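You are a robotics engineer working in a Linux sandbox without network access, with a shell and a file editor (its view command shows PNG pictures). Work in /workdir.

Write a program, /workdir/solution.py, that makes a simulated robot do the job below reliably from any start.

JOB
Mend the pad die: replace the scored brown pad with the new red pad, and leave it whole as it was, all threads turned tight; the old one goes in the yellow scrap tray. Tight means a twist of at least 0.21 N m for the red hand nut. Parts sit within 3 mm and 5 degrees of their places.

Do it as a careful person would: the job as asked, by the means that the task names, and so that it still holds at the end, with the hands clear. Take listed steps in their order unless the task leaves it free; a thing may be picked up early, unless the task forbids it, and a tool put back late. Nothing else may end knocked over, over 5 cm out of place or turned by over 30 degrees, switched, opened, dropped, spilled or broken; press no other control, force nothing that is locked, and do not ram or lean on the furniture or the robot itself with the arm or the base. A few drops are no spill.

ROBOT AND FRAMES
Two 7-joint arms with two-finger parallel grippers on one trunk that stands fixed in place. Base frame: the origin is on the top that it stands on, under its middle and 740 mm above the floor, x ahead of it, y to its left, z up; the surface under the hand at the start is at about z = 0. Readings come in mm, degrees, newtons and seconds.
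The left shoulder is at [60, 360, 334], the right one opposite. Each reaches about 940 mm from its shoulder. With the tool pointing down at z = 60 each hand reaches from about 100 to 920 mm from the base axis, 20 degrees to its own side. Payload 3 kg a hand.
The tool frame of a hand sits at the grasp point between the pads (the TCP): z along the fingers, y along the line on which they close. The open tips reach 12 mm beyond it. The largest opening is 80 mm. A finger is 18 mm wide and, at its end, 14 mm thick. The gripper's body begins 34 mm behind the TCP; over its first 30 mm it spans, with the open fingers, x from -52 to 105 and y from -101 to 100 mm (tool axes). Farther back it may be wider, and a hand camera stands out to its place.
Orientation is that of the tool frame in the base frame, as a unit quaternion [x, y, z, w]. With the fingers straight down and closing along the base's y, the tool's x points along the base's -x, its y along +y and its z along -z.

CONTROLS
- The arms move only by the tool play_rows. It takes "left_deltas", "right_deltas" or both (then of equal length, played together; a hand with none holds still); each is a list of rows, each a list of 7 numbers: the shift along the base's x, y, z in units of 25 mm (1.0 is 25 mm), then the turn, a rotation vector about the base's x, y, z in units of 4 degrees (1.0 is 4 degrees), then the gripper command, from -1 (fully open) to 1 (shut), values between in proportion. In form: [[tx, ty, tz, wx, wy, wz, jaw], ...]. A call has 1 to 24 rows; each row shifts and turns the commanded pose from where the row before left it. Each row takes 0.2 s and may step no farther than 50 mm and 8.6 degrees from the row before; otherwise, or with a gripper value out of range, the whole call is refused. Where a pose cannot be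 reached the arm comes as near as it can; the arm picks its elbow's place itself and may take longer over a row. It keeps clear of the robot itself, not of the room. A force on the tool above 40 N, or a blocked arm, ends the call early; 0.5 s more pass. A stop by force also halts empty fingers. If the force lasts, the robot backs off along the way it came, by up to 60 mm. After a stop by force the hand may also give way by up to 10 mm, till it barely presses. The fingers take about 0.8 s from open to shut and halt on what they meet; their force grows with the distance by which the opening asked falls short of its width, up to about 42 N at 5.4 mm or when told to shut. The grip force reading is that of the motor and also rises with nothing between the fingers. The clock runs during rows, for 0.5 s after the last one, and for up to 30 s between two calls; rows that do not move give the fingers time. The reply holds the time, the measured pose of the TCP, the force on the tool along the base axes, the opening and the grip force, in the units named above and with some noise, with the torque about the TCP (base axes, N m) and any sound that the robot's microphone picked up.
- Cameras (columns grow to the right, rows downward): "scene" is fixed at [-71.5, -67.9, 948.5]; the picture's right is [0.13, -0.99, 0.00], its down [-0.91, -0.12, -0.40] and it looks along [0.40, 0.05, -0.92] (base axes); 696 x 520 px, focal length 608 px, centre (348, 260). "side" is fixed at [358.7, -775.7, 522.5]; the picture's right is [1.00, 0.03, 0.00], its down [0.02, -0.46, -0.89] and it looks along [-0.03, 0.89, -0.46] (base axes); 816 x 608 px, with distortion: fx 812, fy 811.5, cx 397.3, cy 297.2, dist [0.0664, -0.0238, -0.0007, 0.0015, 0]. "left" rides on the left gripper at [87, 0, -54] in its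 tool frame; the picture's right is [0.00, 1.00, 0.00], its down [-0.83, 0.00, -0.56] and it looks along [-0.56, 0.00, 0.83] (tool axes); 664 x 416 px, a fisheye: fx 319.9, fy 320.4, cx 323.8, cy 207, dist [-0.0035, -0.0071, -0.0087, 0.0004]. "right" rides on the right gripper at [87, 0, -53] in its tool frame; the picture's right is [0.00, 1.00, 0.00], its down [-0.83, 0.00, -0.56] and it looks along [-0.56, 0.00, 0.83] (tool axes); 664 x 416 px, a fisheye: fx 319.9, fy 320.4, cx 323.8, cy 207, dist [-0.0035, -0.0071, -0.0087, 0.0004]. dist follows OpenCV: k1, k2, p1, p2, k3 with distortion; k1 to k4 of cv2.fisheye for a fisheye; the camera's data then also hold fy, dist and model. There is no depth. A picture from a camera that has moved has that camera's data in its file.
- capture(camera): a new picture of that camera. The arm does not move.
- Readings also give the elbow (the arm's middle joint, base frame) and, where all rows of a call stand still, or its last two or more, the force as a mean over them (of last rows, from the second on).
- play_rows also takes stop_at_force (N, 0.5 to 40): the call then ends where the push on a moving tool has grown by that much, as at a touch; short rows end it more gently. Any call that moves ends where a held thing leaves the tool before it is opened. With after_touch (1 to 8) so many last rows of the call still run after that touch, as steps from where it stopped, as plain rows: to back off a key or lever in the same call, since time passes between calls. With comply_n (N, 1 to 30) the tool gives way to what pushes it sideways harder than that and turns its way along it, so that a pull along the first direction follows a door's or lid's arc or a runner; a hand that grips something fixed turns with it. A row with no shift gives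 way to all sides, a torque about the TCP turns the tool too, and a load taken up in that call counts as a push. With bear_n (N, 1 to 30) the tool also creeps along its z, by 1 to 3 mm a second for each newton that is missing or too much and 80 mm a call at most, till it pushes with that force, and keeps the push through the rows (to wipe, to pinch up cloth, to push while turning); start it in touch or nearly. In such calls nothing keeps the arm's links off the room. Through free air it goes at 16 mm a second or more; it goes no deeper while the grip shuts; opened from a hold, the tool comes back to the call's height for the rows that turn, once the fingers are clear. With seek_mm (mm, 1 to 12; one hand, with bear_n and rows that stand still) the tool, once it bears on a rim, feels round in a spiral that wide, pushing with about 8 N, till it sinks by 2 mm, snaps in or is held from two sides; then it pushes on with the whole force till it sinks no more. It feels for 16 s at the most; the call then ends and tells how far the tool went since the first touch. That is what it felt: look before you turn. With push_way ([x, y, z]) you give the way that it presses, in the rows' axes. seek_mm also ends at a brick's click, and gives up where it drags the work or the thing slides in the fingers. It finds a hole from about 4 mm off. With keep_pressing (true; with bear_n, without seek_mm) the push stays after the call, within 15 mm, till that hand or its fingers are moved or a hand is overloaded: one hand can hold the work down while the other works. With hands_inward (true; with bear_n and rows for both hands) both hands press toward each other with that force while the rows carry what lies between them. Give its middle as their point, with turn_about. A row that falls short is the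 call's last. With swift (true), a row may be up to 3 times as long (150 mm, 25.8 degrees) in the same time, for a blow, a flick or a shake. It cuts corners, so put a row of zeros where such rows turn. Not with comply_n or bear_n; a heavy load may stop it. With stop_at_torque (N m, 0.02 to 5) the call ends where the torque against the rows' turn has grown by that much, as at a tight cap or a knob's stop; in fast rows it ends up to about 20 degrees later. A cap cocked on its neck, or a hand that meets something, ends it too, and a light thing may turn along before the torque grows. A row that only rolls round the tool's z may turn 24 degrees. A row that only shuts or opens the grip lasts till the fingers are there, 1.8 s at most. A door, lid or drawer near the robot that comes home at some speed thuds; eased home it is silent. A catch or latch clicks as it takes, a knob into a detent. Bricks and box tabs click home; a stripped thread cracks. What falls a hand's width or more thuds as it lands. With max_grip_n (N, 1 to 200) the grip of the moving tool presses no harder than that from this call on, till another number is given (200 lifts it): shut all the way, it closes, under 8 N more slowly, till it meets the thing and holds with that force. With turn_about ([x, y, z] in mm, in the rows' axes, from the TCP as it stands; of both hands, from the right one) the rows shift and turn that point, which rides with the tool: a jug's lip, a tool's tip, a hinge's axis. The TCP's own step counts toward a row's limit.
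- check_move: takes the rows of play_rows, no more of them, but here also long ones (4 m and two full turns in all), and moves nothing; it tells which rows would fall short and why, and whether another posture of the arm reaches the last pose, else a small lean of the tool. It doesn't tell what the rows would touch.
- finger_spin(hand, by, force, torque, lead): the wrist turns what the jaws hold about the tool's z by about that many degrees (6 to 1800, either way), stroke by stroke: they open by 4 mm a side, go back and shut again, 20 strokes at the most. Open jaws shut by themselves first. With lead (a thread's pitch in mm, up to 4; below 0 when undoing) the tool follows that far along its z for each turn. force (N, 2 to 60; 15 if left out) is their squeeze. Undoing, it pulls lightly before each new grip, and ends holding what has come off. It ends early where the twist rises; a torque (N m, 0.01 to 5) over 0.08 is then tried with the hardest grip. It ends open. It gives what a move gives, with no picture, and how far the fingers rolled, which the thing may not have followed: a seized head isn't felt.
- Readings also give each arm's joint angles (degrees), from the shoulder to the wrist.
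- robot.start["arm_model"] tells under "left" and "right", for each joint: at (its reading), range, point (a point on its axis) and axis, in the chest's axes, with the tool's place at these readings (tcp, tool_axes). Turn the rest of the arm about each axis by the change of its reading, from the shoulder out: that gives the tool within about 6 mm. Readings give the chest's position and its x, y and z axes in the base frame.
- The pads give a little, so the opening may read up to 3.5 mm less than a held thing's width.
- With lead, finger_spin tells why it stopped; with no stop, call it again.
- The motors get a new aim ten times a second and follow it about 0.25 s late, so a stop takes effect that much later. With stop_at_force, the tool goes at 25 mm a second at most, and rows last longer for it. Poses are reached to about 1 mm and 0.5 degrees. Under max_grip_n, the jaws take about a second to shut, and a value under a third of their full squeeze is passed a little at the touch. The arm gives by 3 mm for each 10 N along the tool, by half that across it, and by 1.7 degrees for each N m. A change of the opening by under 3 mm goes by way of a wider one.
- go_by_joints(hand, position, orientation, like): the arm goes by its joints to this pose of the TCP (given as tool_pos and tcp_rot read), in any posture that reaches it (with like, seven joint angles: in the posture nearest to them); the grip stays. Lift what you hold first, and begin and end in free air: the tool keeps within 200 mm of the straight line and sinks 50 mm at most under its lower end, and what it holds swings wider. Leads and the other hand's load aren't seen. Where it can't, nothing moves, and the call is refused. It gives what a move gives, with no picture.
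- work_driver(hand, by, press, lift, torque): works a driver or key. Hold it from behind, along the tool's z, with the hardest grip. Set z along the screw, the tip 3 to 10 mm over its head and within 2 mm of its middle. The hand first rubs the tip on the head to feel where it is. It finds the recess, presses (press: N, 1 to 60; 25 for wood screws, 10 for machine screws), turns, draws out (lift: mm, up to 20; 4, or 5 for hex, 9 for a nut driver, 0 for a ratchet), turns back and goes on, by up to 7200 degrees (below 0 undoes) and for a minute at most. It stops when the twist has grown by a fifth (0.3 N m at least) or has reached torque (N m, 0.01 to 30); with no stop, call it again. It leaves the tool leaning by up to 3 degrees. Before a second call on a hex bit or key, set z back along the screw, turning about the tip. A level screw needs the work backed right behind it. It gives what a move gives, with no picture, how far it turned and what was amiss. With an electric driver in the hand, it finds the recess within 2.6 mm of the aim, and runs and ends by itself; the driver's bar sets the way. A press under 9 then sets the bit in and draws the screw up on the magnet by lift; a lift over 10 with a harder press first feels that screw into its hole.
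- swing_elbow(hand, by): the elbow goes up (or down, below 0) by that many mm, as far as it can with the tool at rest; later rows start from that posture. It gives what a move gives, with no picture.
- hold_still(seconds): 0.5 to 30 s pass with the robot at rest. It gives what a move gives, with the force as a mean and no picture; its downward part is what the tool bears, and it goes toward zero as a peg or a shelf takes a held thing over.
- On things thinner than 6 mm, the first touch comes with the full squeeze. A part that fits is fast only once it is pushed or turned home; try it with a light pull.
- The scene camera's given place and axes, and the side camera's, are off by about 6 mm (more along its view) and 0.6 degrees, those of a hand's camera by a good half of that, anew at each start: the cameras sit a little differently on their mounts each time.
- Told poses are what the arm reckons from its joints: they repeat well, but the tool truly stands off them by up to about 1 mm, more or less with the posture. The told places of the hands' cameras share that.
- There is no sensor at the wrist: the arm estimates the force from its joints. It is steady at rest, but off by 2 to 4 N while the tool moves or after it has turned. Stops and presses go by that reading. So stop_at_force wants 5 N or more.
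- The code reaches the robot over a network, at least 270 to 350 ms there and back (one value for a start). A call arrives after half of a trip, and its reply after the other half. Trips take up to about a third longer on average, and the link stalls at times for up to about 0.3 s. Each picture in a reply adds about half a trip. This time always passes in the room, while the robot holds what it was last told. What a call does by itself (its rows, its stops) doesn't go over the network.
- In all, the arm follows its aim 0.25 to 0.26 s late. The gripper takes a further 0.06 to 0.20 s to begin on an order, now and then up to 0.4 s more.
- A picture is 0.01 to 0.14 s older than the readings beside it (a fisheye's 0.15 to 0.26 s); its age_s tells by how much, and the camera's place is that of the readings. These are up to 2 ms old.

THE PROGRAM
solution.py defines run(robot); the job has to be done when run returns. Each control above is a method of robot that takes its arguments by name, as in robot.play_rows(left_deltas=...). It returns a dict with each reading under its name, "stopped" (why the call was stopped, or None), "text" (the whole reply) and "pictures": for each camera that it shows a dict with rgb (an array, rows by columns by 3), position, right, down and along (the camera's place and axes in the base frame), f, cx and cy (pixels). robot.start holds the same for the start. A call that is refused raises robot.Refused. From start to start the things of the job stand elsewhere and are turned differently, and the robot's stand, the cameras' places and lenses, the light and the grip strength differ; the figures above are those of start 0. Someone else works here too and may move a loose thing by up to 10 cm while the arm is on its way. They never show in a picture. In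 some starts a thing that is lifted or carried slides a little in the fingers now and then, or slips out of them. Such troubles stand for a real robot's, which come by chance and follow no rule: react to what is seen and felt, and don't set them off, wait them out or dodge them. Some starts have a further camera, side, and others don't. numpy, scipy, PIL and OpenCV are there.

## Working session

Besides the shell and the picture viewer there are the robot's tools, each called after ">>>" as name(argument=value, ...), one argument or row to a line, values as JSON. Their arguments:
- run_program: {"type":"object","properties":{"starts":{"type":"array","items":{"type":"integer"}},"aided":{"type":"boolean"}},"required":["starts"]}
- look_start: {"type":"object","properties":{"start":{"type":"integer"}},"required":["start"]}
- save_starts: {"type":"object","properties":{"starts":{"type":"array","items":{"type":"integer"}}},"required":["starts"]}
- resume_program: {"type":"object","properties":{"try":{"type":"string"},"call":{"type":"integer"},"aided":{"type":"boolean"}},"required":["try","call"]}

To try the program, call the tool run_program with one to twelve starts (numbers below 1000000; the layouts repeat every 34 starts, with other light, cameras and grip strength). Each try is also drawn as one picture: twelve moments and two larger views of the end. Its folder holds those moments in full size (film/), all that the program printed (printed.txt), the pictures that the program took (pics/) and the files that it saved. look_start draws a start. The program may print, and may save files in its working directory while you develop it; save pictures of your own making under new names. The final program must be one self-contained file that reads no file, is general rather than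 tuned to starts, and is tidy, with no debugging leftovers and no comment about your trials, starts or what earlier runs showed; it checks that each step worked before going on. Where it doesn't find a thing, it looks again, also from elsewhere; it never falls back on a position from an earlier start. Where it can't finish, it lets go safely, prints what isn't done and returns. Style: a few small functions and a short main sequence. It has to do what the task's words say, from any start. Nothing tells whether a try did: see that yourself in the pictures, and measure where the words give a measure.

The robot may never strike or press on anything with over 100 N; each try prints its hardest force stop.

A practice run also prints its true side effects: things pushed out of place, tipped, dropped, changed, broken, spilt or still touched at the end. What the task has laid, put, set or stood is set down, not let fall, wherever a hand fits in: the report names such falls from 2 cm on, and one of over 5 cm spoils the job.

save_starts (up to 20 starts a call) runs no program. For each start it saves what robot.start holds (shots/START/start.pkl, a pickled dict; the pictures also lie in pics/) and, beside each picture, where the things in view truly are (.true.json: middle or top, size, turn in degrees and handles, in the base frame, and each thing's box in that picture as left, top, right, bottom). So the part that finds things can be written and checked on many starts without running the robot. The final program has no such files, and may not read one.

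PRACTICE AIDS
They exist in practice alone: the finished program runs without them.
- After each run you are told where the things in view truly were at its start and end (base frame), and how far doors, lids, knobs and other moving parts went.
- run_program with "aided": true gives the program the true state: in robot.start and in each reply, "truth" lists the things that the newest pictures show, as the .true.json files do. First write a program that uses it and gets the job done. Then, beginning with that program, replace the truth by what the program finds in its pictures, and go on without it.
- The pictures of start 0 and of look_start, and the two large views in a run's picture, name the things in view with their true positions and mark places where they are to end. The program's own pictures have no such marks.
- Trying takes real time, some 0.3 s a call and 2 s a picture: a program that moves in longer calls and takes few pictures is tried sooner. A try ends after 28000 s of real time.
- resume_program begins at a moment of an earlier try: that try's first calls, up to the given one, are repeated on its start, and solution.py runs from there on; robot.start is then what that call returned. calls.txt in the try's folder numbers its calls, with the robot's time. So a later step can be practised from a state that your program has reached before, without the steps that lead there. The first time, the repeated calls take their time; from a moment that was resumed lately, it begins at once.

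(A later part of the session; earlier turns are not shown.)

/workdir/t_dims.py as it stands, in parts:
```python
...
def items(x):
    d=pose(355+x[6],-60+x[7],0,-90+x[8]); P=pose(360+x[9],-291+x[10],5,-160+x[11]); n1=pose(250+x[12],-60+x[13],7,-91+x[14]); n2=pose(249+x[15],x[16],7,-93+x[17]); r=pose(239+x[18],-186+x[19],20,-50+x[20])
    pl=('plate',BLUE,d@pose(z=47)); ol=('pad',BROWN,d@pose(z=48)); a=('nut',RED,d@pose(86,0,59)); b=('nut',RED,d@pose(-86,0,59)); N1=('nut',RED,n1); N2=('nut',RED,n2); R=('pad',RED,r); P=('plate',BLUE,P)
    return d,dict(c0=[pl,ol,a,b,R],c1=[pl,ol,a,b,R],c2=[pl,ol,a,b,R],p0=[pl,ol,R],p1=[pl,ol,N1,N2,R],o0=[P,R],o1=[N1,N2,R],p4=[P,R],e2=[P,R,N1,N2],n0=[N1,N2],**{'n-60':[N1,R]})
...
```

View /workdir/start0/pics/000_scene.png

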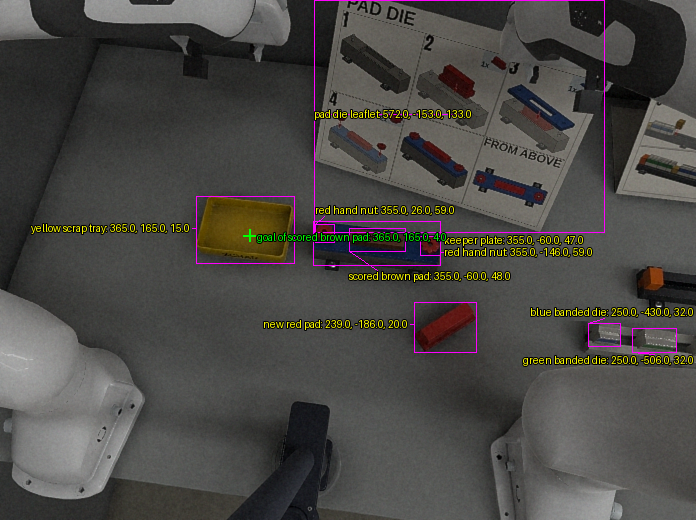

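View /workdir/pics/a.png

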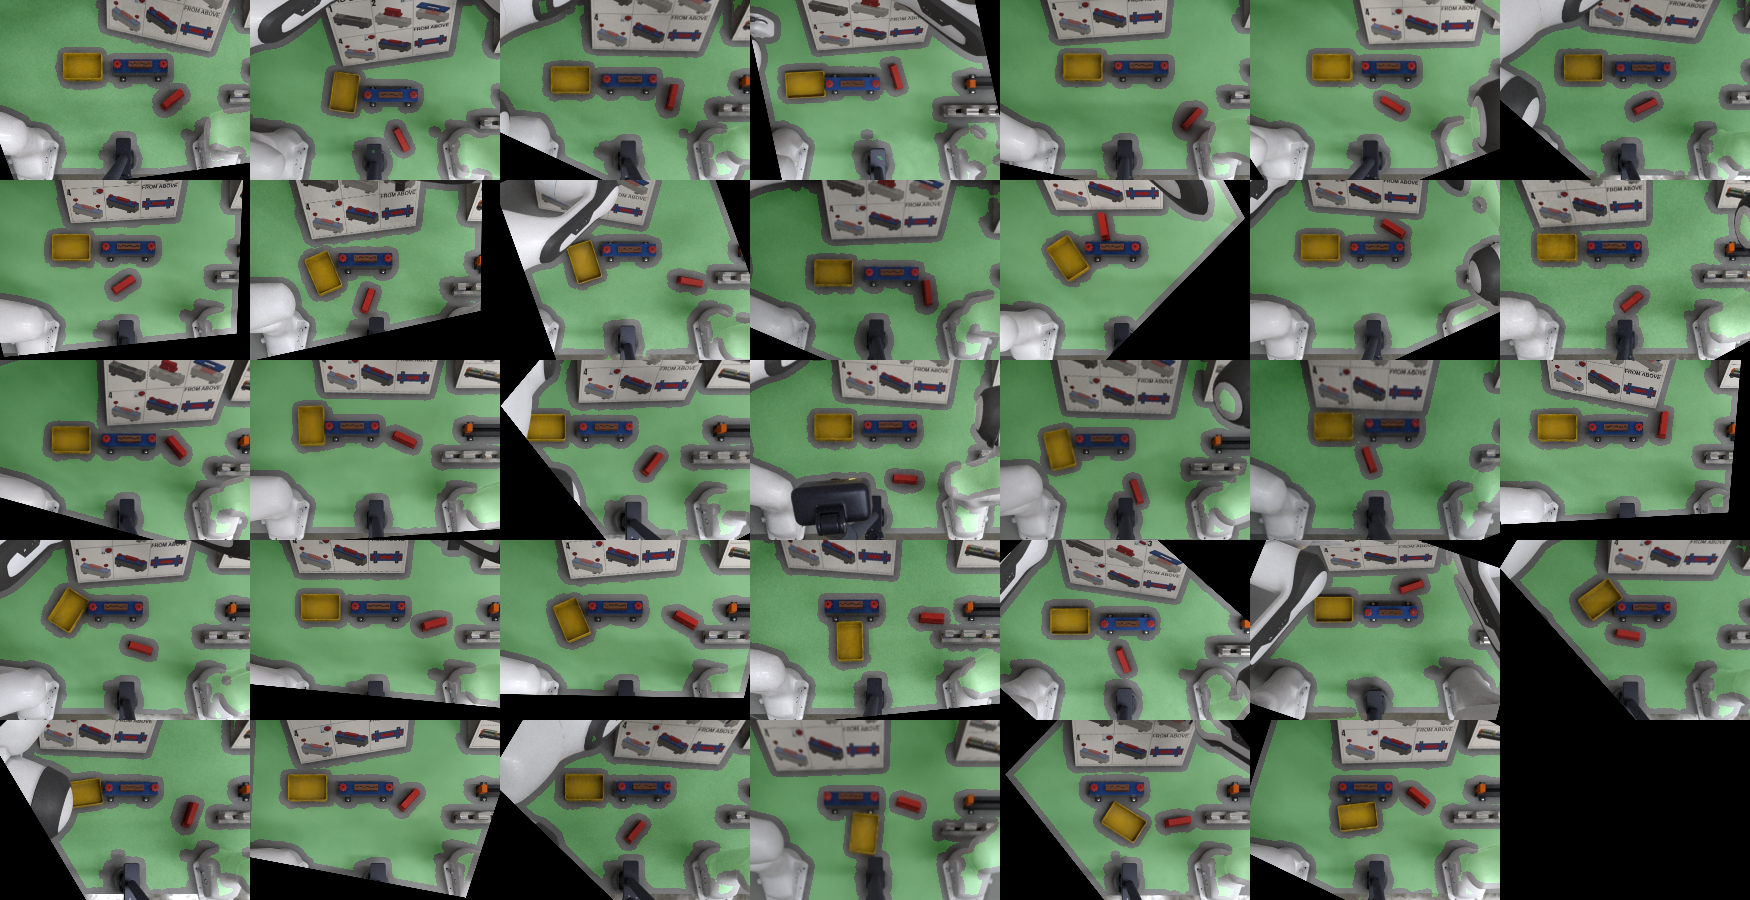

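```bash
cd /workdir && python - <<'E'
import json,glob,pickle
for i in range(34):
    T={}
    for f in glob.glob(f'shots/{i}/pics/*.true.json'):
        for t in json.load(open(f))['things']:
            if 'centre' in t: T[t['name']]=t
    s=pickle.load(open(f'shots/{i}/start.pkl','rb'))
    g=lambda n:(tuple(int(v) for v in T[n]['centre'][:2]),int(T[n]['yaw'])) if n in T else None
    print(i,'die',g('keeper plate')[0],'pad',g('new red pad'),'tray',g('yellow scrap tray'),'leaf',g('pad die leaflet'),'L',[int(v) for v in s['left_tool_pos']],'R',[int(v) for v in s['right_tool_pos']],'cam',[int(v) for v in s['pictures']['scene']['position']])
E
cat runs/012_start0/calls.txt | head -20; python - <<'E'
import pickle
s=pickle.load(open('/workdir/shots/0/start.pkl','rb'))
print(s.keys()); print(s['arm_model']); print({k:v for k,v in s['pictures']['right'].items() if k!='rgb'})
E
```

```text
0 die (355, -60) pad ((239, -186), -50) tray ((365, 165), -90) leaf ((572, -153), -103) L [516, 188, 282] R [509, -288, 305] cam [-71, -67, 948]
1 die (255, -60) pad ((85, -102), -153) tray ((269, 118), 172) leaf ((500, -68), -82) L [554, 83, 346] R [573, -360, 240] cam [135, -52, 1089]
2 die (305, -10) pad ((251, -180), -13) tray ((315, 215), -90) leaf ((535, -80), -91) L [496, 185, 284] R [501, -209, 354] cam [5, 96, 978]
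3 die (305, 90) pad ((332, -78), -163) tray ((302, 273), 93) leaf ((551, 29), -86) L [421, 363, 359] R [609, -44, 315] cam [275, 69, 978]
4 die (355, -60) pad ((166, -260), -42) tray None leaf ((592, 62), -86) L [654, 172, 360] R [493, -342, 366] cam [-20, -12, 1045]
5 die (355, -60) pad ((218, -70), 59) tray ((365, 165), -90) leaf ((568, -183), -88) L [539, 123, 297] R [524, -298, 311] cam [14, -170, 981]
6 die (355, -60) pad ((216, -75), 116) tray ((365, 165), -90) leaf ((607, -75), -96) L [570, 145, 260] R [618, -308, 348] cam [96, 123, 1051]
7 die (355, -10) pad ((219, 8), -56) tray ((365, 215), -90) leaf ((576, 15), -87) L [582, 287, 286] R [579, -188, 357] cam [32, 20, 1020]
8 die (305, 40) pad ((154, 30), -20) tray ((262, 206), -157) leaf ((526, 59), -83) L [505, 443, 315] R [482, -53, 270] cam [-78, 44, 1001]
9 die (355, -10) pad ((234, -254), -100) tray ((312, 162), 18) leaf ((589, 123), -100) L [521, 139, 296] R [629, -251, 329] cam [200, 84, 1048]
10 die (255, -60) pad ((189, -203), 7) tray ((265, 165), -90) leaf ((507, -31), -88) L [527, 105, 310] R [573, -360, 310] cam [-18, 31, 1038]
11 die (355, 40) pad ((451, 82), 10) tray ((324, 218), -147) leaf ((618, 61), -90) L [539, 308, 347] R [500, -134, 357] cam [79, -135, 927]
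12 die (355, -10) pad ((442, -72), 59) tray ((365, 215), -90) leaf ((617, 30), -94) L [507, 295, 308] R [591, -216, 334] cam [-22, -73, 1300]
13 die (355, 40) pad ((153, -25), -51) tray ((365, 265), -90) leaf ((560, 132), -86) L [542, 350, 339] R [645, -157, 298] cam [-9, -37, 1042]
14 die (305, -10) pad ((288, -199), -139) tray ((315, 215), -90) leaf ((487, -131), -87) L [513, 186, 335] R [567, -279, 326] cam [-26, 58, 975]
15 die (355, 90) pad ((319, -115), 65) tray ((371, 253), -178) leaf ((604, -7), -91) L [538, 402, 269] R [582, -130, 354] cam [23, 27, 966]
16 die (355, 90) pad ((224, -101), -38) tray ((365, 315), -90) leaf ((571, -20), -88) L [511, 380, 338] R [481, -61, 370] cam [49, 292, 1003]
17 die (355, -60) pad ((160, -118), -94) tray ((365, 165), -90) leaf ((576, -84), -94) L [498, 134, 369] R [596, -361, 366] cam [-221, -79, 1381]
18 die (305, 90) pad ((109, -45), 19) tray ((278, 262), 14) leaf ((530, 24), -92) L [489, 461, 262] R [607, 18, 262] cam [-39, 7, 1001]
19 die (355, -60) pad ((238, 25), -160) tray ((365, 165), -90) leaf ((540, 24), -92) L [504, 138, 350] R [614, -274, 277] cam [-92, 26, 894]
20 die (355, 40) pad ((379, -146), -7) tray ((365, 265), -90) leaf ((579, 70), -101) L [580, 330, 319] R [576, -221, 362] cam [75, 51, 992]
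21 die (355, 40) pad ((208, -58), -107) tray ((354, 224), -33) leaf ((580, -13), -86) L [486, 243, 316] R [545, -128, 268] cam [73, 53, 983]
22 die (355, -10) pad ((302, -232), 106) tray ((365, 215), -90) leaf ((605, 94), -90) L [574, 170, 370] R [501, -196, 288] cam [38, 2, 946]
23 die (355, 40) pad ((318, -236), 61) tray ((315, 211), -157) leaf ((598, 18), -85) L [572, 296, 261] R [545, -199, 366] cam [9, 18, 969]
24 die (355, 90) pad ((322, -221), 86) tray None leaf ((610, 131), -95) L [513, 242, 340] R [540, -132, 301] cam [-69, -40, 980]
25 die (305, -10) pad ((162, 8), -158) tray ((315, 215), -90) leaf ((531, -5), -99) L [568, 247, 323] R [639, -170, 288] cam [296, -33, 1069]
26 die (355, -60) pad ((454, -143), -72) tray ((365, 165), -90) leaf ((622, -20), -88) L [563, 158, 334] R [588, -278, 361] cam [405, -56, 1024]
27 die (355, -60) pad ((259, -6), 81) tray ((397, 104), 126) leaf ((604, -140), -91) L [582, 172, 337] R [554, -318, 353] cam [67, 186, 964]
28 die (355, -10) pad ((262, -251), -19) tray None leaf ((614, 126), -92) L [654, 193, 348] R [517, -248, 344] cam [114, 223, 983]
29 die (355, 40) pad ((320, -131), -42) tray ((365, 265), -90) leaf ((594, 102), -81) L [546, 391, 279] R [617, -112, 348] cam [84, 75, 988]
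30 die (355, -60) pad ((192, -38), -39) tray ((365, 165), -90) leaf ((576, -171), -94) L [496, 154, 311] R [445, -256, 329] cam [32, 190, 980]
31 die (305, 90) pad ((299, -130), 73) tray None leaf ((537, 181), -88) L [576, 363, 313] R [644, -109, 286] cam [-97, 5, 885]
32 die (355, 40) pad ((235, -201), 99) tray ((232, 10), 57) leaf ((553, -11), -90) L [602, 310, 340] R [493, -200, 277] cam [80, 134, 1048]
33 die (355, 40) pad ((330, -170), -129) tray None leaf ((569, -74), -88) L [558, 225, 354] R [596, -186, 367] cam [52, 40, 992]
1 1.9 s play_rows
2 4.1 s play_rows
3 4.4 s capture
4 8.0 s play_rows
5 8.3 s capture
6 11.8 s play_rows
7 12.2 s capture
8 15.7 s play_rows
9 17.3 s play_rows
10 20.7 s play_rows
11 22.6 s play_rows
12 23.8 s play_rows
13 27.0 s play_rows
14 29.9 s play_rows
15 32.9 s play_rows
16 35.7 s play_rows
17 38.9 s play_rows
18 42.0 s play_rows
19 46.0 s play_rows
20 48.8 s play_rows
dict_keys(['stopped', 'text', 't', 'left_tool_pos', 'left_tcp_rot', 'left_contact_force', 'left_ft_torque', 'left_opening', 'left_gripper_force', 'left_joint angles', 'left_elbow', 'right_tool_pos', 'right_tcp_rot', 'right_contact_force', 'right_ft_torque', 'right_opening', 'right_gripper_force', 'right_joint angles', 'right_elbow', 'chest position', 'chest axes', 'pictures', 'arm_model'])
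{'left': {'at': [13.96, -6.76, 6.53, 134.23, 0.97, 52.48, 19.86], 'range': [[-164.0, 164.0], [-99.0, 99.0], [-164.0, 164.0], [6.0, 174.0], [-164.0, 164.0], [-33.0, 179.0], [-209.0, 119.0]], 'point': [[60.0, 360.0, 0.0], [60.0, 360.0, 0.0], [23.9, 369.0, 313.8], [100.6, 340.2, 323.5], [433.9, 218.4, 155.1], [433.9, 218.4, 155.1], [516.7, 188.5, 48.2]], 'axis': [[0.0, 0.0, -1.0], [0.2412, 0.9705, 0.0], [0.1143, -0.0284, -0.993], [0.3493, 0.9369, 0.0134], [-0.7461, 0.2695, 0.6089], [0.3397, 0.9405, 0.0], [-0.0003, 0.0001, 1.0]], 'slides': [False, False, False, False, False, False, False], 'tcp': [516.7, 188.5, -51.8], 'tool_axes': [[-1.0, 0.0, -0.0003], [0.0, 1.0, -0.0001], [0.0003, -0.0001, -1.0]]}, 'right': {'at': [4.49, -14.14, 4.42, 138.41, 1.31, 55.65, 8.06], 'range': [[-164.0, 164.0], [-99.0, 99.0], [-164.0, 164.0], [6.0, 174.0], [-164.0, 164.0], [-33.0, 179.0], [-209.0, 119.0]], 'point': [[60.0, -360.0, 0.0], [60.0, -360.0, 0.0], [-16.9, -366.0, 306.5], [62.1, -353.5, 326.6], [421.9, -300.7, 178.2], [421.9, -300.7, 178.2], [509.1, -288.4, 71.3]], 'axis': [[0.0, 0.0, 1.0], [-0.0783, 0.9969, 0.0], [-0.2435, -0.0191, 0.9697], [-0.1526, 0.9881, -0.0188], [0.8179, 0.1155, -0.5636], [-0.1399, 0.9902, 0.0], [0.0007, 0.0001, -1.0]], 'slides': [False, False, False, False, False, False, False], 'tcp': [509.2, -288.4, -28.7], 'tool_axes': [[-1.0, 0.0003, -0.0007], [0.0003, 1.0, 0.0001], [0.0007, 0.0001, -1.0]]}}
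{'position': array([ 422. , -288.3,  358.4]), 'right': array([-6.0e-04,  1.0e+00,  1.1e-03]), 'down': array([ 8.267e-01, -2.000e-04,  5.626e-01]), 'along': array([ 0.5626,  0.0012, -0.8267]), 'f': 319.9, 'cx': 323.8, 'cy': 207.0, 'fy': 320.4, 'dist': array([-0.0035, -0.0071, -0.0087,  0.0004]), 'model': 'fisheye', 'age_s': 0.214}
```

```bash
cd /workdir && ls runs; grep -h "^spin" runs/*/printed.txt | cut -c1-520; grep -B1 finger_spin runs/*/calls.txt | head -50
```

```text
003_start0
004_start0
005_start0
006_start0
007_start0
008_start0
009_start0
010_start0
011_start0
012_start0
spin {'by': -180, 'force': 30, 'lead': -1.25} t 24.6 [ 355.9 -145.9   66.9] [179.7   0.2  -0. ] F [ 2.1  0.3 -4.6] T [-0.42, 0.46, 0.08] open 45.2 0.1 q [-16.9, 12.5, 43.8, 159.4, -37.8, 14.3, -116.7] None ['fingers rolled: -180.0', 'strokes: 2']
spin {'by': -360, 'force': 30, 'lead': -1.25} t 59.9 [ 355.7 -145.8   68.4] [-179.8    0.     0. ] F [ 1.5  0.9 -5.2] T [-0.56, 0.37, 0.14] open 45.2 0.1 q [-18.3, 12.4, 45.2, 159.4, -36.9, 14.7, -117.9] None ['fingers rolled: -360.0', 'strokes: 4']
spin {'by': -1800, 'force': 20, 'lead': -1.25} t 126.7 [ 355.3 -145.8   71.3] [-89.4  -0.2   0.6] F [ 3.1  1.2 -4. ] T [-0.39, 0.37, 0.09] open 45.4 0.0 q [-35.8, 18.2, 59.9, 157.7, -53.5, 20.3, -196.1] None ['fingers rolled: -810.0', 'strokes: 6']
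spin {'by': -1800, 'force': 20, 'lead': -1.25} t 190.1 [ 355.2 -145.8   74.1] [-88.4   0.3   0.7] F [ 1.5  0.8 -4.8] T [-0.47, 0.21, 0.0] open 45.4 0.0 q [-35.8, 16.9, 60.0, 158.4, -51.0, 18.9, -199.3] None ['fingers rolled: -720.0', 'strokes: 5']
spin {'by': -1800, 'force': 20, 'lead': -1.25} t 209.1 [ 355.4 -146.2   79.6] [-88.1   0.5   0.7] F [ 1.5  0.9 -5.3] T [-0.45, 0.33, 0.09] open 29.3 19.8 q [-44.0, 19.9, 67.4, 158.1, -55.2, 22.2, -197.0] it has come off its thread and is still held ['fingers rolled: -180.0', 'strokes: 2', 'stopped: it has come off its thread and is still held']
spin {'by': 90, 'force': 15, 'torque': 0.3, 'lead': 1.25} t 563.0 [ 355.  -145.7   67.8] [121.5   0.    0. ] F [ 1.  -0.7 -1.2] T [0.24, 0.14, 0.05] open 45.4 0.0 q [17.9, 40.7, 41.7, 116.3, -43.2, 39.4, -150.6] ['fingers rolled: 90.0', 'strokes: 2']
spin {'by': 360, 'force': 25, 'torque': 0.1, 'lead': 1.25} t 514.1 [ 355.  -146.2   66.9] [-122.8    0.3   -0.2] F [ 5.2  4.  -2.9] T [-0.23, 0.9, -0.26] open 45.2 0.2 q [37.1, 33.4, 22.0, 117.8, -22.6, 33.1, -47.7] ['fingers rolled: 184.0', 'strokes: 3', 'stopped: the twist at the wrist rose to the torque asked for']
spin {'by': 360, 'force': 25, 'torque': 0.21, 'lead': 1.25} t 531.3 [ 354.9 -146.    66.9] [-85.2   0.    0. ] F [ 4.1  2.7 -2.3] T [-0.07, 0.87, -0.23] open 45.5 0.0 q [43.6, 32.0, 15.6, 118.5, -16.0, 31.5, -14.6] ['fingers rolled: 18.0', 'strokes: 2', 'stopped: the twist at the wrist rose to the torque asked for']
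spin {'by': 360, 'force': 25, 'torque': 0.3, 'lead': 1.25} t 551.0 [ 354.6 -146.2   66.7] [-158.     0.3    0.1] F [ 5.6  3.8 -3.7] T [-0.19, 1.03, -0.21] open 44.6 0.0 q [29.4, 35.5, 29.7, 117.5, -31.0, 34.6, -77.4] ['fingers rolled: 86.0', 'strokes: 3', 'stopped: the twist at the wrist rose to the torque asked for']
spin {'by': 360, 'force': 25, 'torque': 0.45, 'lead': 1.25} t 588.2 [ 353.1 -145.    68.5] [120.9  -0.1   0.1] F [ 4.6  2.6 -4.2] T [-0.1, 0.85, -0.16] open 45.2 0.1 q [14.7, 42.6, 45.2, 116.1, -46.8, 41.3, -149.1] ['fingers rolled: 360.0', 'strokes: 4']
spin {'by': 360, 'force': 25, 'torque': 0.6, 'lead': 1.25} t 616.5 [ 355.2 -146.5   68.6] [120.7   0.1   0.2] F [ 3.3  3.8 -2.9] T [-0.3, 0.63, -0.24] open 45.2 0.0 q [13.8, 43.5, 46.2, 115.7, -47.8, 41.8, -149.1] ['fingers rolled: 360.0', 'strokes: 3']
spin {'by': 360, 'force': 25, 'torque': 1.0, 'lead': 1.25} t 643.7 [ 355.  -146.3   69.4] [120.4   0.3  -0. ] F [ 4.5  3.8 -3.6] T [-0.29, 0.9, -0.47] open 45.1 0.0 q [13.3, 43.6, 46.7, 115.8, -48.6, 41.9, -148.7] ['fingers rolled: 360.0', 'strokes: 3']
runs/003_start0/calls.txt-13 13.2 s capture
runs/003_start0/calls.txt:14 24.6 s finger_spin
runs/003_start0/calls.txt-15 24.9 s capture
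runs/003_start0/calls.txt:16 59.9 s finger_spin
--
runs/004_start0/calls.txt-13 13.2 s capture
runs/004_start0/calls.txt:14 24.6 s finger_spin
runs/004_start0/calls.txt-15 24.9 s capture
runs/004_start0/calls.txt:16 59.9 s finger_spin
--
runs/004_start0/calls.txt-18 60.9 s capture
runs/004_start0/calls.txt:19 126.7 s finger_spin
runs/004_start0/calls.txt-20 127.0 s capture
runs/004_start0/calls.txt:21 190.1 s finger_spin
--
runs/005_start0/calls.txt-13 13.2 s capture
runs/005_start0/calls.txt:14 24.6 s finger_spin
runs/005_start0/calls.txt-15 24.9 s capture
runs/005_start0/calls.txt:16 59.9 s finger_spin
--
runs/005_start0/calls.txt-18 60.9 s capture
runs/005_start0/calls.txt:19 126.7 s finger_spin
runs/005_start0/calls.txt-20 127.0 s capture
runs/005_start0/calls.txt:21 190.1 s finger_spin
runs/005_start0/calls.txt-22 190.4 s capture
runs/005_start0/calls.txt:23 209.1 s finger_spin
--
runs/006_start0/calls.txt-13 13.2 s capture
runs/006_start0/calls.txt:14 24.6 s finger_spin
runs/006_start0/calls.txt-15 24.9 s capture
runs/006_start0/calls.txt:16 59.9 s finger_spin
--
runs/006_start0/calls.txt-18 60.9 s capture
runs/006_start0/calls.txt:19 126.7 s finger_spin
runs/006_start0/calls.txt-20 127.0 s capture
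runs/006_start0/calls.txt:21 190.1 s finger_spin
runs/006_start0/calls.txt-22 190.4 s capture
runs/006_start0/calls.txt:23 209.1 s finger_spin
--
runs/010_start0/calls.txt-267 545.1 s hold_still
runs/010_start0/calls.txt:268 563.0 s finger_spin
--
runs/012_start0/calls.txt-240 496.1 s play_rows
runs/012_start0/calls.txt:241 514.1 s finger_spin
runs/012_start0/calls.txt-242 517.2 s play_rows
runs/012_start0/calls.txt:243 531.3 s finger_spin
runs/012_start0/calls.txt-244 533.1 s play_rows
runs/012_start0/calls.txt:245 551.0 s finger_spin
runs/012_start0/calls.txt-246 554.6 s play_rows
runs/012_start0/calls.txt:247 588.2 s finger_spin
```

```bash
cd /workdir && grep -h -i "short\|reach" runs/*/printed.txt | cut -c1-420 | head -12; python - <<'E'
import json,glob
f=sorted(glob.glob('shots/0/pics/*scene.true.json'))[0]
print(json.load(open(f))['things'][:3])
E
```

```text
{'stopped': None, 'text': 'every row is in reach', 'every row is in reach': '', 'truth': [{'name': 'new red pad', 'centre': [239.0, -186.0, 20.0], 'size': [100.0, 32.0, 40.0], 'yaw': -50.0, 'tilt': 0, 'foot_top_z': [0.0, 40.0]}, {'name': 'keeper plate', 'centre': [355.0, -60.0, 47.0], 'size': [204.0, 48.0, 10.0], 'yaw': -90.0, 'tilt': 0, 'foot_top_z': [42.0, 52.0]}, {'name': 'red hand nut', 'centre': [355.0, 26.0, 59
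{'stopped': None, 'text': 'right hand would fall short: row 4, 5, 6 (row 4: joint 7 at its end (1 is at the shoulder); short by 1.0 mm and 25.0 degrees; another posture of the arm reaches the last pose)', 'right hand would fall short': 'row 4, 5, 6 (row 4: joint 7 at its end (1 is at the shoulder); short by 1.0 mm and 25.0 degrees; another posture of the arm reaches the last pose)', 'truth': [{'name': 'new red pad', 
{'stopped': None, 'text': "right hand would fall short: row 5, 6, 7 (row 5: the arm would meet the robot's body; short by 7.0 mm and 0.0 degrees; no clear posture reaches the last pose from here)", 'right hand would fall short': "row 5, 6, 7 (row 5: the arm would meet the robot's body; short by 7.0 mm and 0.0 degrees; no clear posture reaches the last pose from here)", 'truth': [{'name': 'new red pad', 'centre': [239
go [ 355 -146  105] t 214.5 [ 356.3 -145.8  105.4] [-62.3   0.3   0.7] F [ 1.3  0.1 -2.1] T [-0.3, 0.31, 0.14] open 29.0 40.0 q [-65.4, 73.5, 85.7, 155.2, -87.3, 72.6, -208.9] None ['right hand out of reach, approached as far as the arm can: row 4 (row 4: joint 7 at its end (1 is at the shoulder); short by 1.0 mm and 4.0 degrees)']
go [250 -60 105] t 216.0 [ 355.8 -144.7  106.4] [-61.8  -0.2   1. ] F [ 0.6  0.3 -3.3] T [-0.21, 0.15, 0.1] open 29.0 40.7 q [-65.3, 75.9, 86.0, 155.2, -88.7, 75.2, -208.8] None ['right hand out of reach, approached as far as the arm can: row 1 (row 1: joint 7 at its end (1 is at the shoulder); short by 16.0 mm and 7.0 degrees)']
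go [250 -60  25] t 217.0 [ 355.1 -143.6  106. ] [-62.    0.    0.9] F [ 1.7  1.1 -3. ] T [-0.27, 0.3, 0.08] open 29.0 40.7 q [-65.1, 76.0, 85.9, 155.2, -88.6, 75.1, -208.5] None ['right hand out of reach, approached as far as the arm can: row 1 (row 1: joint 7 at its end (1 is at the shoulder); short by 19.0 mm and 7.0 degrees)']
go [250 -60  50] t 235.8 [ 342.9 -102.7   86.6] [-50.5  -3.    6.3] F [ 0.3  0.2 -1.1] T [-0.11, 0.05, -0.09] open 45.0 0.0 q [-51.6, 50.7, 79.3, 154.3, -88.2, 49.9, -208.8] None ['right hand out of reach, approached as far as the arm can: row 1 (row 1: joint 7 at its end (1 is at the shoulder); short by 15.0 mm and 7.0 degrees)']
go [250 -60 100] t 237.3 [ 342.9 -102.7   86.6] [-50.4  -3.1   6.4] F [-0.1  0.  -1. ] T [-0.08, 0.04, -0.05] open 45.0 0.1 q [-51.6, 50.7, 79.3, 154.3, -88.2, 49.9, -208.8] None ['right hand out of reach, approached as far as the arm can: row 1 (row 1: joint 7 at its end (1 is at the shoulder); short by 15.0 mm and 7.0 degrees)']
go [355  26 100] t 238.8 [ 342.9 -102.7   86.6] [-50.4  -3.1   6.4] F [-0.1  0.3 -0.9] T [-0.11, 0.02, -0.06] open 45.0 0.0 q [-51.6, 50.7, 79.3, 154.3, -88.2, 49.9, -208.8] None ['right hand out of reach, approached as far as the arm can: row 1 (row 1: joint 7 at its end (1 is at the shoulder); short by 19.0 mm and 7.0 degrees)']
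go [355  26 100] t 241.2 [345.1 -91.9  88.3] [-50.1  -3.    6.3] F [ 0.2  0.3 -0.1] T [-0.09, -0.06, -0.01] open 40.0 0.0 q [-49.8, 53.4, 79.6, 152.9, -88.5, 52.6, -208.8] None ['right hand out of reach, approached as far as the arm can: row 1 (row 1: joint 7 at its end (1 is at the shoulder); short by 21.0 mm and 2.0 degrees)']
go [355  26  66] t 242.8 [349.6 -64.1  83.9] [-49.2  -2.4   5. ] F [-0.9  2.   0.5] T [-0.15, -0.07, -0.01] open 40.0 0.1 q [-45.6, 66.4, 79.8, 148.2, -91.5, 64.4, -208.9] None ['right hand out of reach, approached as far as the arm can: row 4 (row 4: joint 7 at its end (1 is at the shoulder); short by 9.0 mm and 1.0 degrees)']
go [355  26  66] t 244.1 [349.6 -51.1  81.1] [-48.7  -2.2   4.6] F [-0.5  0.9 -0.2] T [-0.04, -0.1, -0.01] open 40.0 0.0 q [-41.9, 63.8, 78.4, 146.2, -89.6, 61.7, -208.6] None ['right hand out of reach, approached as far as the arm can: row 2 (row 2: joint 7 at its end (1 is at the shoulder); short by 4.0 mm and 1.0 degrees)']
[{'name': 'new red pad', 'centre': [239.0, -186.0, 20.0], 'size': [100.0, 32.0, 40.0], 'yaw': -50.0, 'tilt': 0, 'foot_top_z': [0.0, 40.0], 'box': [414, 302, 476, 352]}, {'name': 'keeper plate', 'centre': [355.0, -60.0, 47.0], 'size': [204.0, 48.0, 10.0], 'yaw': -90.0, 'tilt': 0, 'foot_top_z': [42.0, 52.0], 'box': [313, 221, 440, 265]}, {'name': 'red hand nut', 'centre': [355.0, 26.0, 59.0], 'size': [30.0, 30.0, 14.0], 'yaw': -90.0, 'tilt': 0, 'foot_top_z': [52.0, 66.0], 'box': [315, 224, 334, 242]}]
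```

```bash
cd /workdir && sed -n '/^def run/,$p' solution.py; grep -n "^def " solution.py; ls runs/012_start0 runs/012_start0/pics | head -40; df -h . | tail -1; sed -n 8,22p runs/012_start0/printed.txt | cut -c1-250
```

```text
def run(robot):
    b=Arm(robot,'left'); b.jaw=0
    def tz(tag):
        r=b.rep
        n=[t for t in r['truth'] if 'nut' in t['name'] and t['centre'][2]>30][0]
        print(tag,'nut',n['yaw'],n['centre'],r['stopped'])
    b.go([355,-146,67],ori(15))
    for tq in (0.1,0.21,0.3,0.45,0.6,1.0):
        b.spin(by=360,force=25,torque=tq,lead=1.25); tz(tq)
        b.jaw=0; b.go([355,-146,67],ori(-60))
5:def ori(yaw,tilt=0): return Rot.from_euler('z',yaw,degrees=True)*Rot.from_euler('y',tilt,degrees=True)*DOWN
34:def truth(rep,name): return [t for t in rep['truth'] if t['name']==name and 'centre' in t]
35:def ptruth(rep):
39:def run(robot):
runs/012_start0:
calls.txt
film
film.png
printed.txt
solution.py
/dev/vda        252G  1.8G   80G   3% /
spin {'by': 360, 'force': 25, 'torque': 0.3, 'lead': 1.25} t 551.0 [ 354.6 -146.2   66.7] [-158.     0.3    0.1] F [ 5.6  3.8 -3.7] T [-0.19, 1.03, -0.21] open 44.6 0.0 q [29.4, 35.5, 29.7, 117.5, -31.0, 34.6, -77.4] ['fingers rolled: 86.0', 'strokes
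0.3 nut -112.0 [355.0, -146.0, 59.0] the twist at the wrist rose to the torque asked for
go [ 355 -146   67] t 554.6 [ 355.  -146.    66.9] [-60.   -0.2  -0. ] F [ 3.4  3.  -2. ] T [-0.22, 0.57, -0.14] open 40.8 0.2 q [47.1, 31.4, 12.1, 118.8, -12.4, 30.7, 8.2] []
spin {'by': 360, 'force': 25, 'torque': 0.45, 'lead': 1.25} t 588.2 [ 353.1 -145.    68.5] [120.9  -0.1   0.1] F [ 4.6  2.6 -4.2] T [-0.1, 0.85, -0.16] open 45.2 0.1 q [14.7, 42.6, 45.2, 116.1, -46.8, 41.3, -149.1] ['fingers rolled: 360.0', 'strokes:
0.45 nut -118.0 [355.0, -146.0, 59.0] None
go [ 355 -146   67] t 593.8 [ 356.1 -145.3   65.6] [-59.7  -0.1  -0.1] F [ 3.1  1.5 -2.5] T [0.04, 0.55, -0.19] open 40.6 0.2 q [45.0, 31.9, 14.0, 118.6, -14.2, 31.1, 9.5] []
spin {'by': 360, 'force': 25, 'torque': 0.6, 'lead': 1.25} t 616.5 [ 355.2 -146.5   68.6] [120.7   0.1   0.2] F [ 3.3  3.8 -2.9] T [-0.3, 0.63, -0.24] open 45.2 0.0 q [13.8, 43.5, 46.2, 115.7, -47.8, 41.8, -149.1] ['fingers rolled: 360.0', 'strokes: 
0.6 nut -122.0 [355.0, -146.0, 59.0] None
go [ 355 -146   67] t 622.7 [ 354.7 -146.4   66.4] [-60.1  -0.1  -0.1] F [ 2.3  2.4 -1.4] T [-0.28, 0.41, 0.0] open 41.0 0.0 q [44.0, 32.0, 15.2, 118.5, -15.2, 31.3, 10.0] []
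spin {'by': 360, 'force': 25, 'torque': 1.0, 'lead': 1.25} t 643.7 [ 355.  -146.3   69.4] [120.4   0.3  -0. ] F [ 4.5  3.8 -3.6] T [-0.29, 0.9, -0.47] open 45.1 0.0 q [13.3, 43.6, 46.7, 115.8, -48.6, 41.9, -148.7] ['fingers rolled: 360.0', 'strokes: 
1.0 nut -123.0 [355.0, -146.0, 59.0] None
go [ 355 -146   67] t 649.8 [ 355.1 -145.9   66.9] [-60.2   0.1   0.1] F [ 4.1  1.3 -2.8] T [-0.04, 0.59, -0.19] open 41.3 0.1 q [43.3, 32.0, 15.8, 118.5, -16.3, 31.5, 10.6] []ls: cannot access 'runs/012_start0/pics': No such file or directory
```

```bash
cd /workdir && sed -n '/^def ptruth/,$p' runs/009_start0/solution.py; ls runs/009_start0 runs/009_start0/pics | head -60 | tr '\n' ' '; sed -n '/^def ptruth/,$p' runs/007_start0/solution.py | head -40
```

```text
def ptruth(rep):
    print('     ',[(t['name'][-7:],t['centre'],t['yaw'],t['tilt']) for t in rep.get('truth',[]) if 'centre' in t and any(k in t['name'] for k in WATCH)])

WATCH=['red pad']
def run(robot):
    WATCH[:]=['plate']
    b=Arm(robot,'left'); b.grip(45)
    b.go([355,-60,110],ori(-90),step=15); b.grip(70)
    b.go([360,-291,110],ori(-160)); b.snap('k0')
    b.go([360,-291,13.5],ori(-160),step=12); b.grip(0)
    b.go([350,-291,100],ori(-160),step=20); ptruth(b.snap('k1'))
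    b.go([355,-60,100],ori(-90),step=20); ptruth(b.snap('k2'))
    b.go([355,-60,85],ori(-90),step=10)
    b.go([355,-60,52],ori(-90),step=2,stop_at_force=7); ptruth(b.snap('k3'))
    if b.pos[2]>57:
        b.rows([[0]*6+[1]]*2,bear_n=8,seek_mm=4); b.show('seek'); ptruth(b.snap('k4'))
    b.grip(65); b.go([355,-60,100],ori(-90),step=15); b.grip(45)
    WATCH[:]=['nut']
    b.go([250,-60,100],ori(-1)); b.go([250,-60,60],ori(-1)); b.snap('m0')
    b.go([250,-60,14],ori(-1),step=10); b.grip(0,max_grip_n=200); b.snap('m1')
    b.go([250,-60,100],ori(0),step=20)
    b.go([355,-146,100],ori(0),step=20)
    b.go([355,-146,81],ori(0),step=10); ptruth(b.snap('m2'))
    b.go([355,-146,70],ori(0),step=1,stop_at_force=6); ptruth(b.snap('m3'))
    for k in range(14):
        b.jaw=1
        b.rows([[0]*6+[1]]+[[0,0,-0.625/8/25,0,0,-22.5/4,1]]*8,max_grip_n=12,stop_at_torque=0.25); b.show('stroke %d'%k); ptruth(b.rep)
        if b.rep['stopped']: break
        b.jaw=0
        b.rows([[0]*6+[0]]+[[0,0,0,0,0,22.5/4,0]]*8)
    b.take(robot.hold_still(seconds=1)); b.show('hold')
    b.grip(40)
    b.take(robot.hold_still(seconds=1)); b.show('hold')
runs/009_start0: calls.txt film film.png k0.pkl k1.pkl k2.pkl k3.pkl m0.pkl m1.pkl m2.pkl m3.pkl pics printed.txt solution.py  runs/009_start0/pics: 228_left.json 228_left.png 233_left.json 233_left.png 238_left.json 238_left.png 240_left.json 240_left.png 243_left.json 243_left.png 250_left.json 250_left.png 253_left.json 253_left.png 257_left.json 257_left.png 259_left.json 259_left.png def ptruth(rep):
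    for t in rep.get('truth',[]):
        if 'centre' in t and ('pad' in t['name'] or 'nut' in t['name'] or 'plate' in t['name']) and 'leaf' not in t['name']: print('    ',t['name'],t['centre'],t['yaw'],t['tilt'])
def undo(a,y):
    a.grip(40)
    a.go([355,y,100],ori(0))
    a.go([355,y,66],ori(0),step=10)
    a.go([355,y,66],ori(0),step=10)
    for k in range(13):
        a.jaw=1
        a.rows([[0]*6+[1]]+[[0,0,0.625/8/25,0,0,22.5/4,1]]*(8 if k<12 else 2),max_grip_n=25); a.show('stroke %d'%k)
        if k>=10:
            a.rows([[0,0,1/25,0,0,0,1]]*3+[[0]*6+[1]]*2); a.show('pull'); ptruth(a.rep)
            if k==12: break
            a.rows([[0,0,-1/25,0,0,0,1]]*3)
        a.jaw=0
        a.rows([[0]*6+[0]]+[[0,0,0,0,0,-22.5/4,0]]*8); a.show('back')
    a.go(a.pos+[0,0,20],step=5); ptruth(a.rep)
def run(robot):
    a=Arm(robot,'right')
    a.go([355,-200,305],ori(0))
    a.go([355,-60,130],ori(0)); a.snap('c0')
    a.go([355,-60,130],ori(90)); a.snap('c1')
    a.go([355,-60,130],ori(179)); a.snap('c2')
    a.go([355,-60,130],ori(90))
    for y,py in ((-146,-60),(26,0)):
        undo(a,y); a.snap('h%d'%py)
        a.go([250,py,100],ori(0))
        a.go([250,py,25],ori(0))
        a.go([250,py,10],ori(0),step=1.5,stop_at_force=6); 
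        a.grip(45); a.go([250,py,60],ori(0)); ptruth(a.snap('n%d'%py))
        a.go([250,py,110],ori(0))
    a.grip(80)
    a.go([355,-60,130],ori(0)); a.snap('p0')
    a.go([355,-60,110],ori(90)); a.snap('p1')
    a.go([355,-60,55],ori(90),step=8)
    a.grip(0,max_grip_n=200); a.snap('p2')
    a.go([355,-60,100],ori(90),step=5); ptruth(a.snap('p3')); a.snap('p3s','side')
    a.go([360,-290,100],ori(20)); a.go([360,-290,25],ori(20))
    a.go([360,-290,8],ori(20),step=1.5,stop_at_force=6)
```

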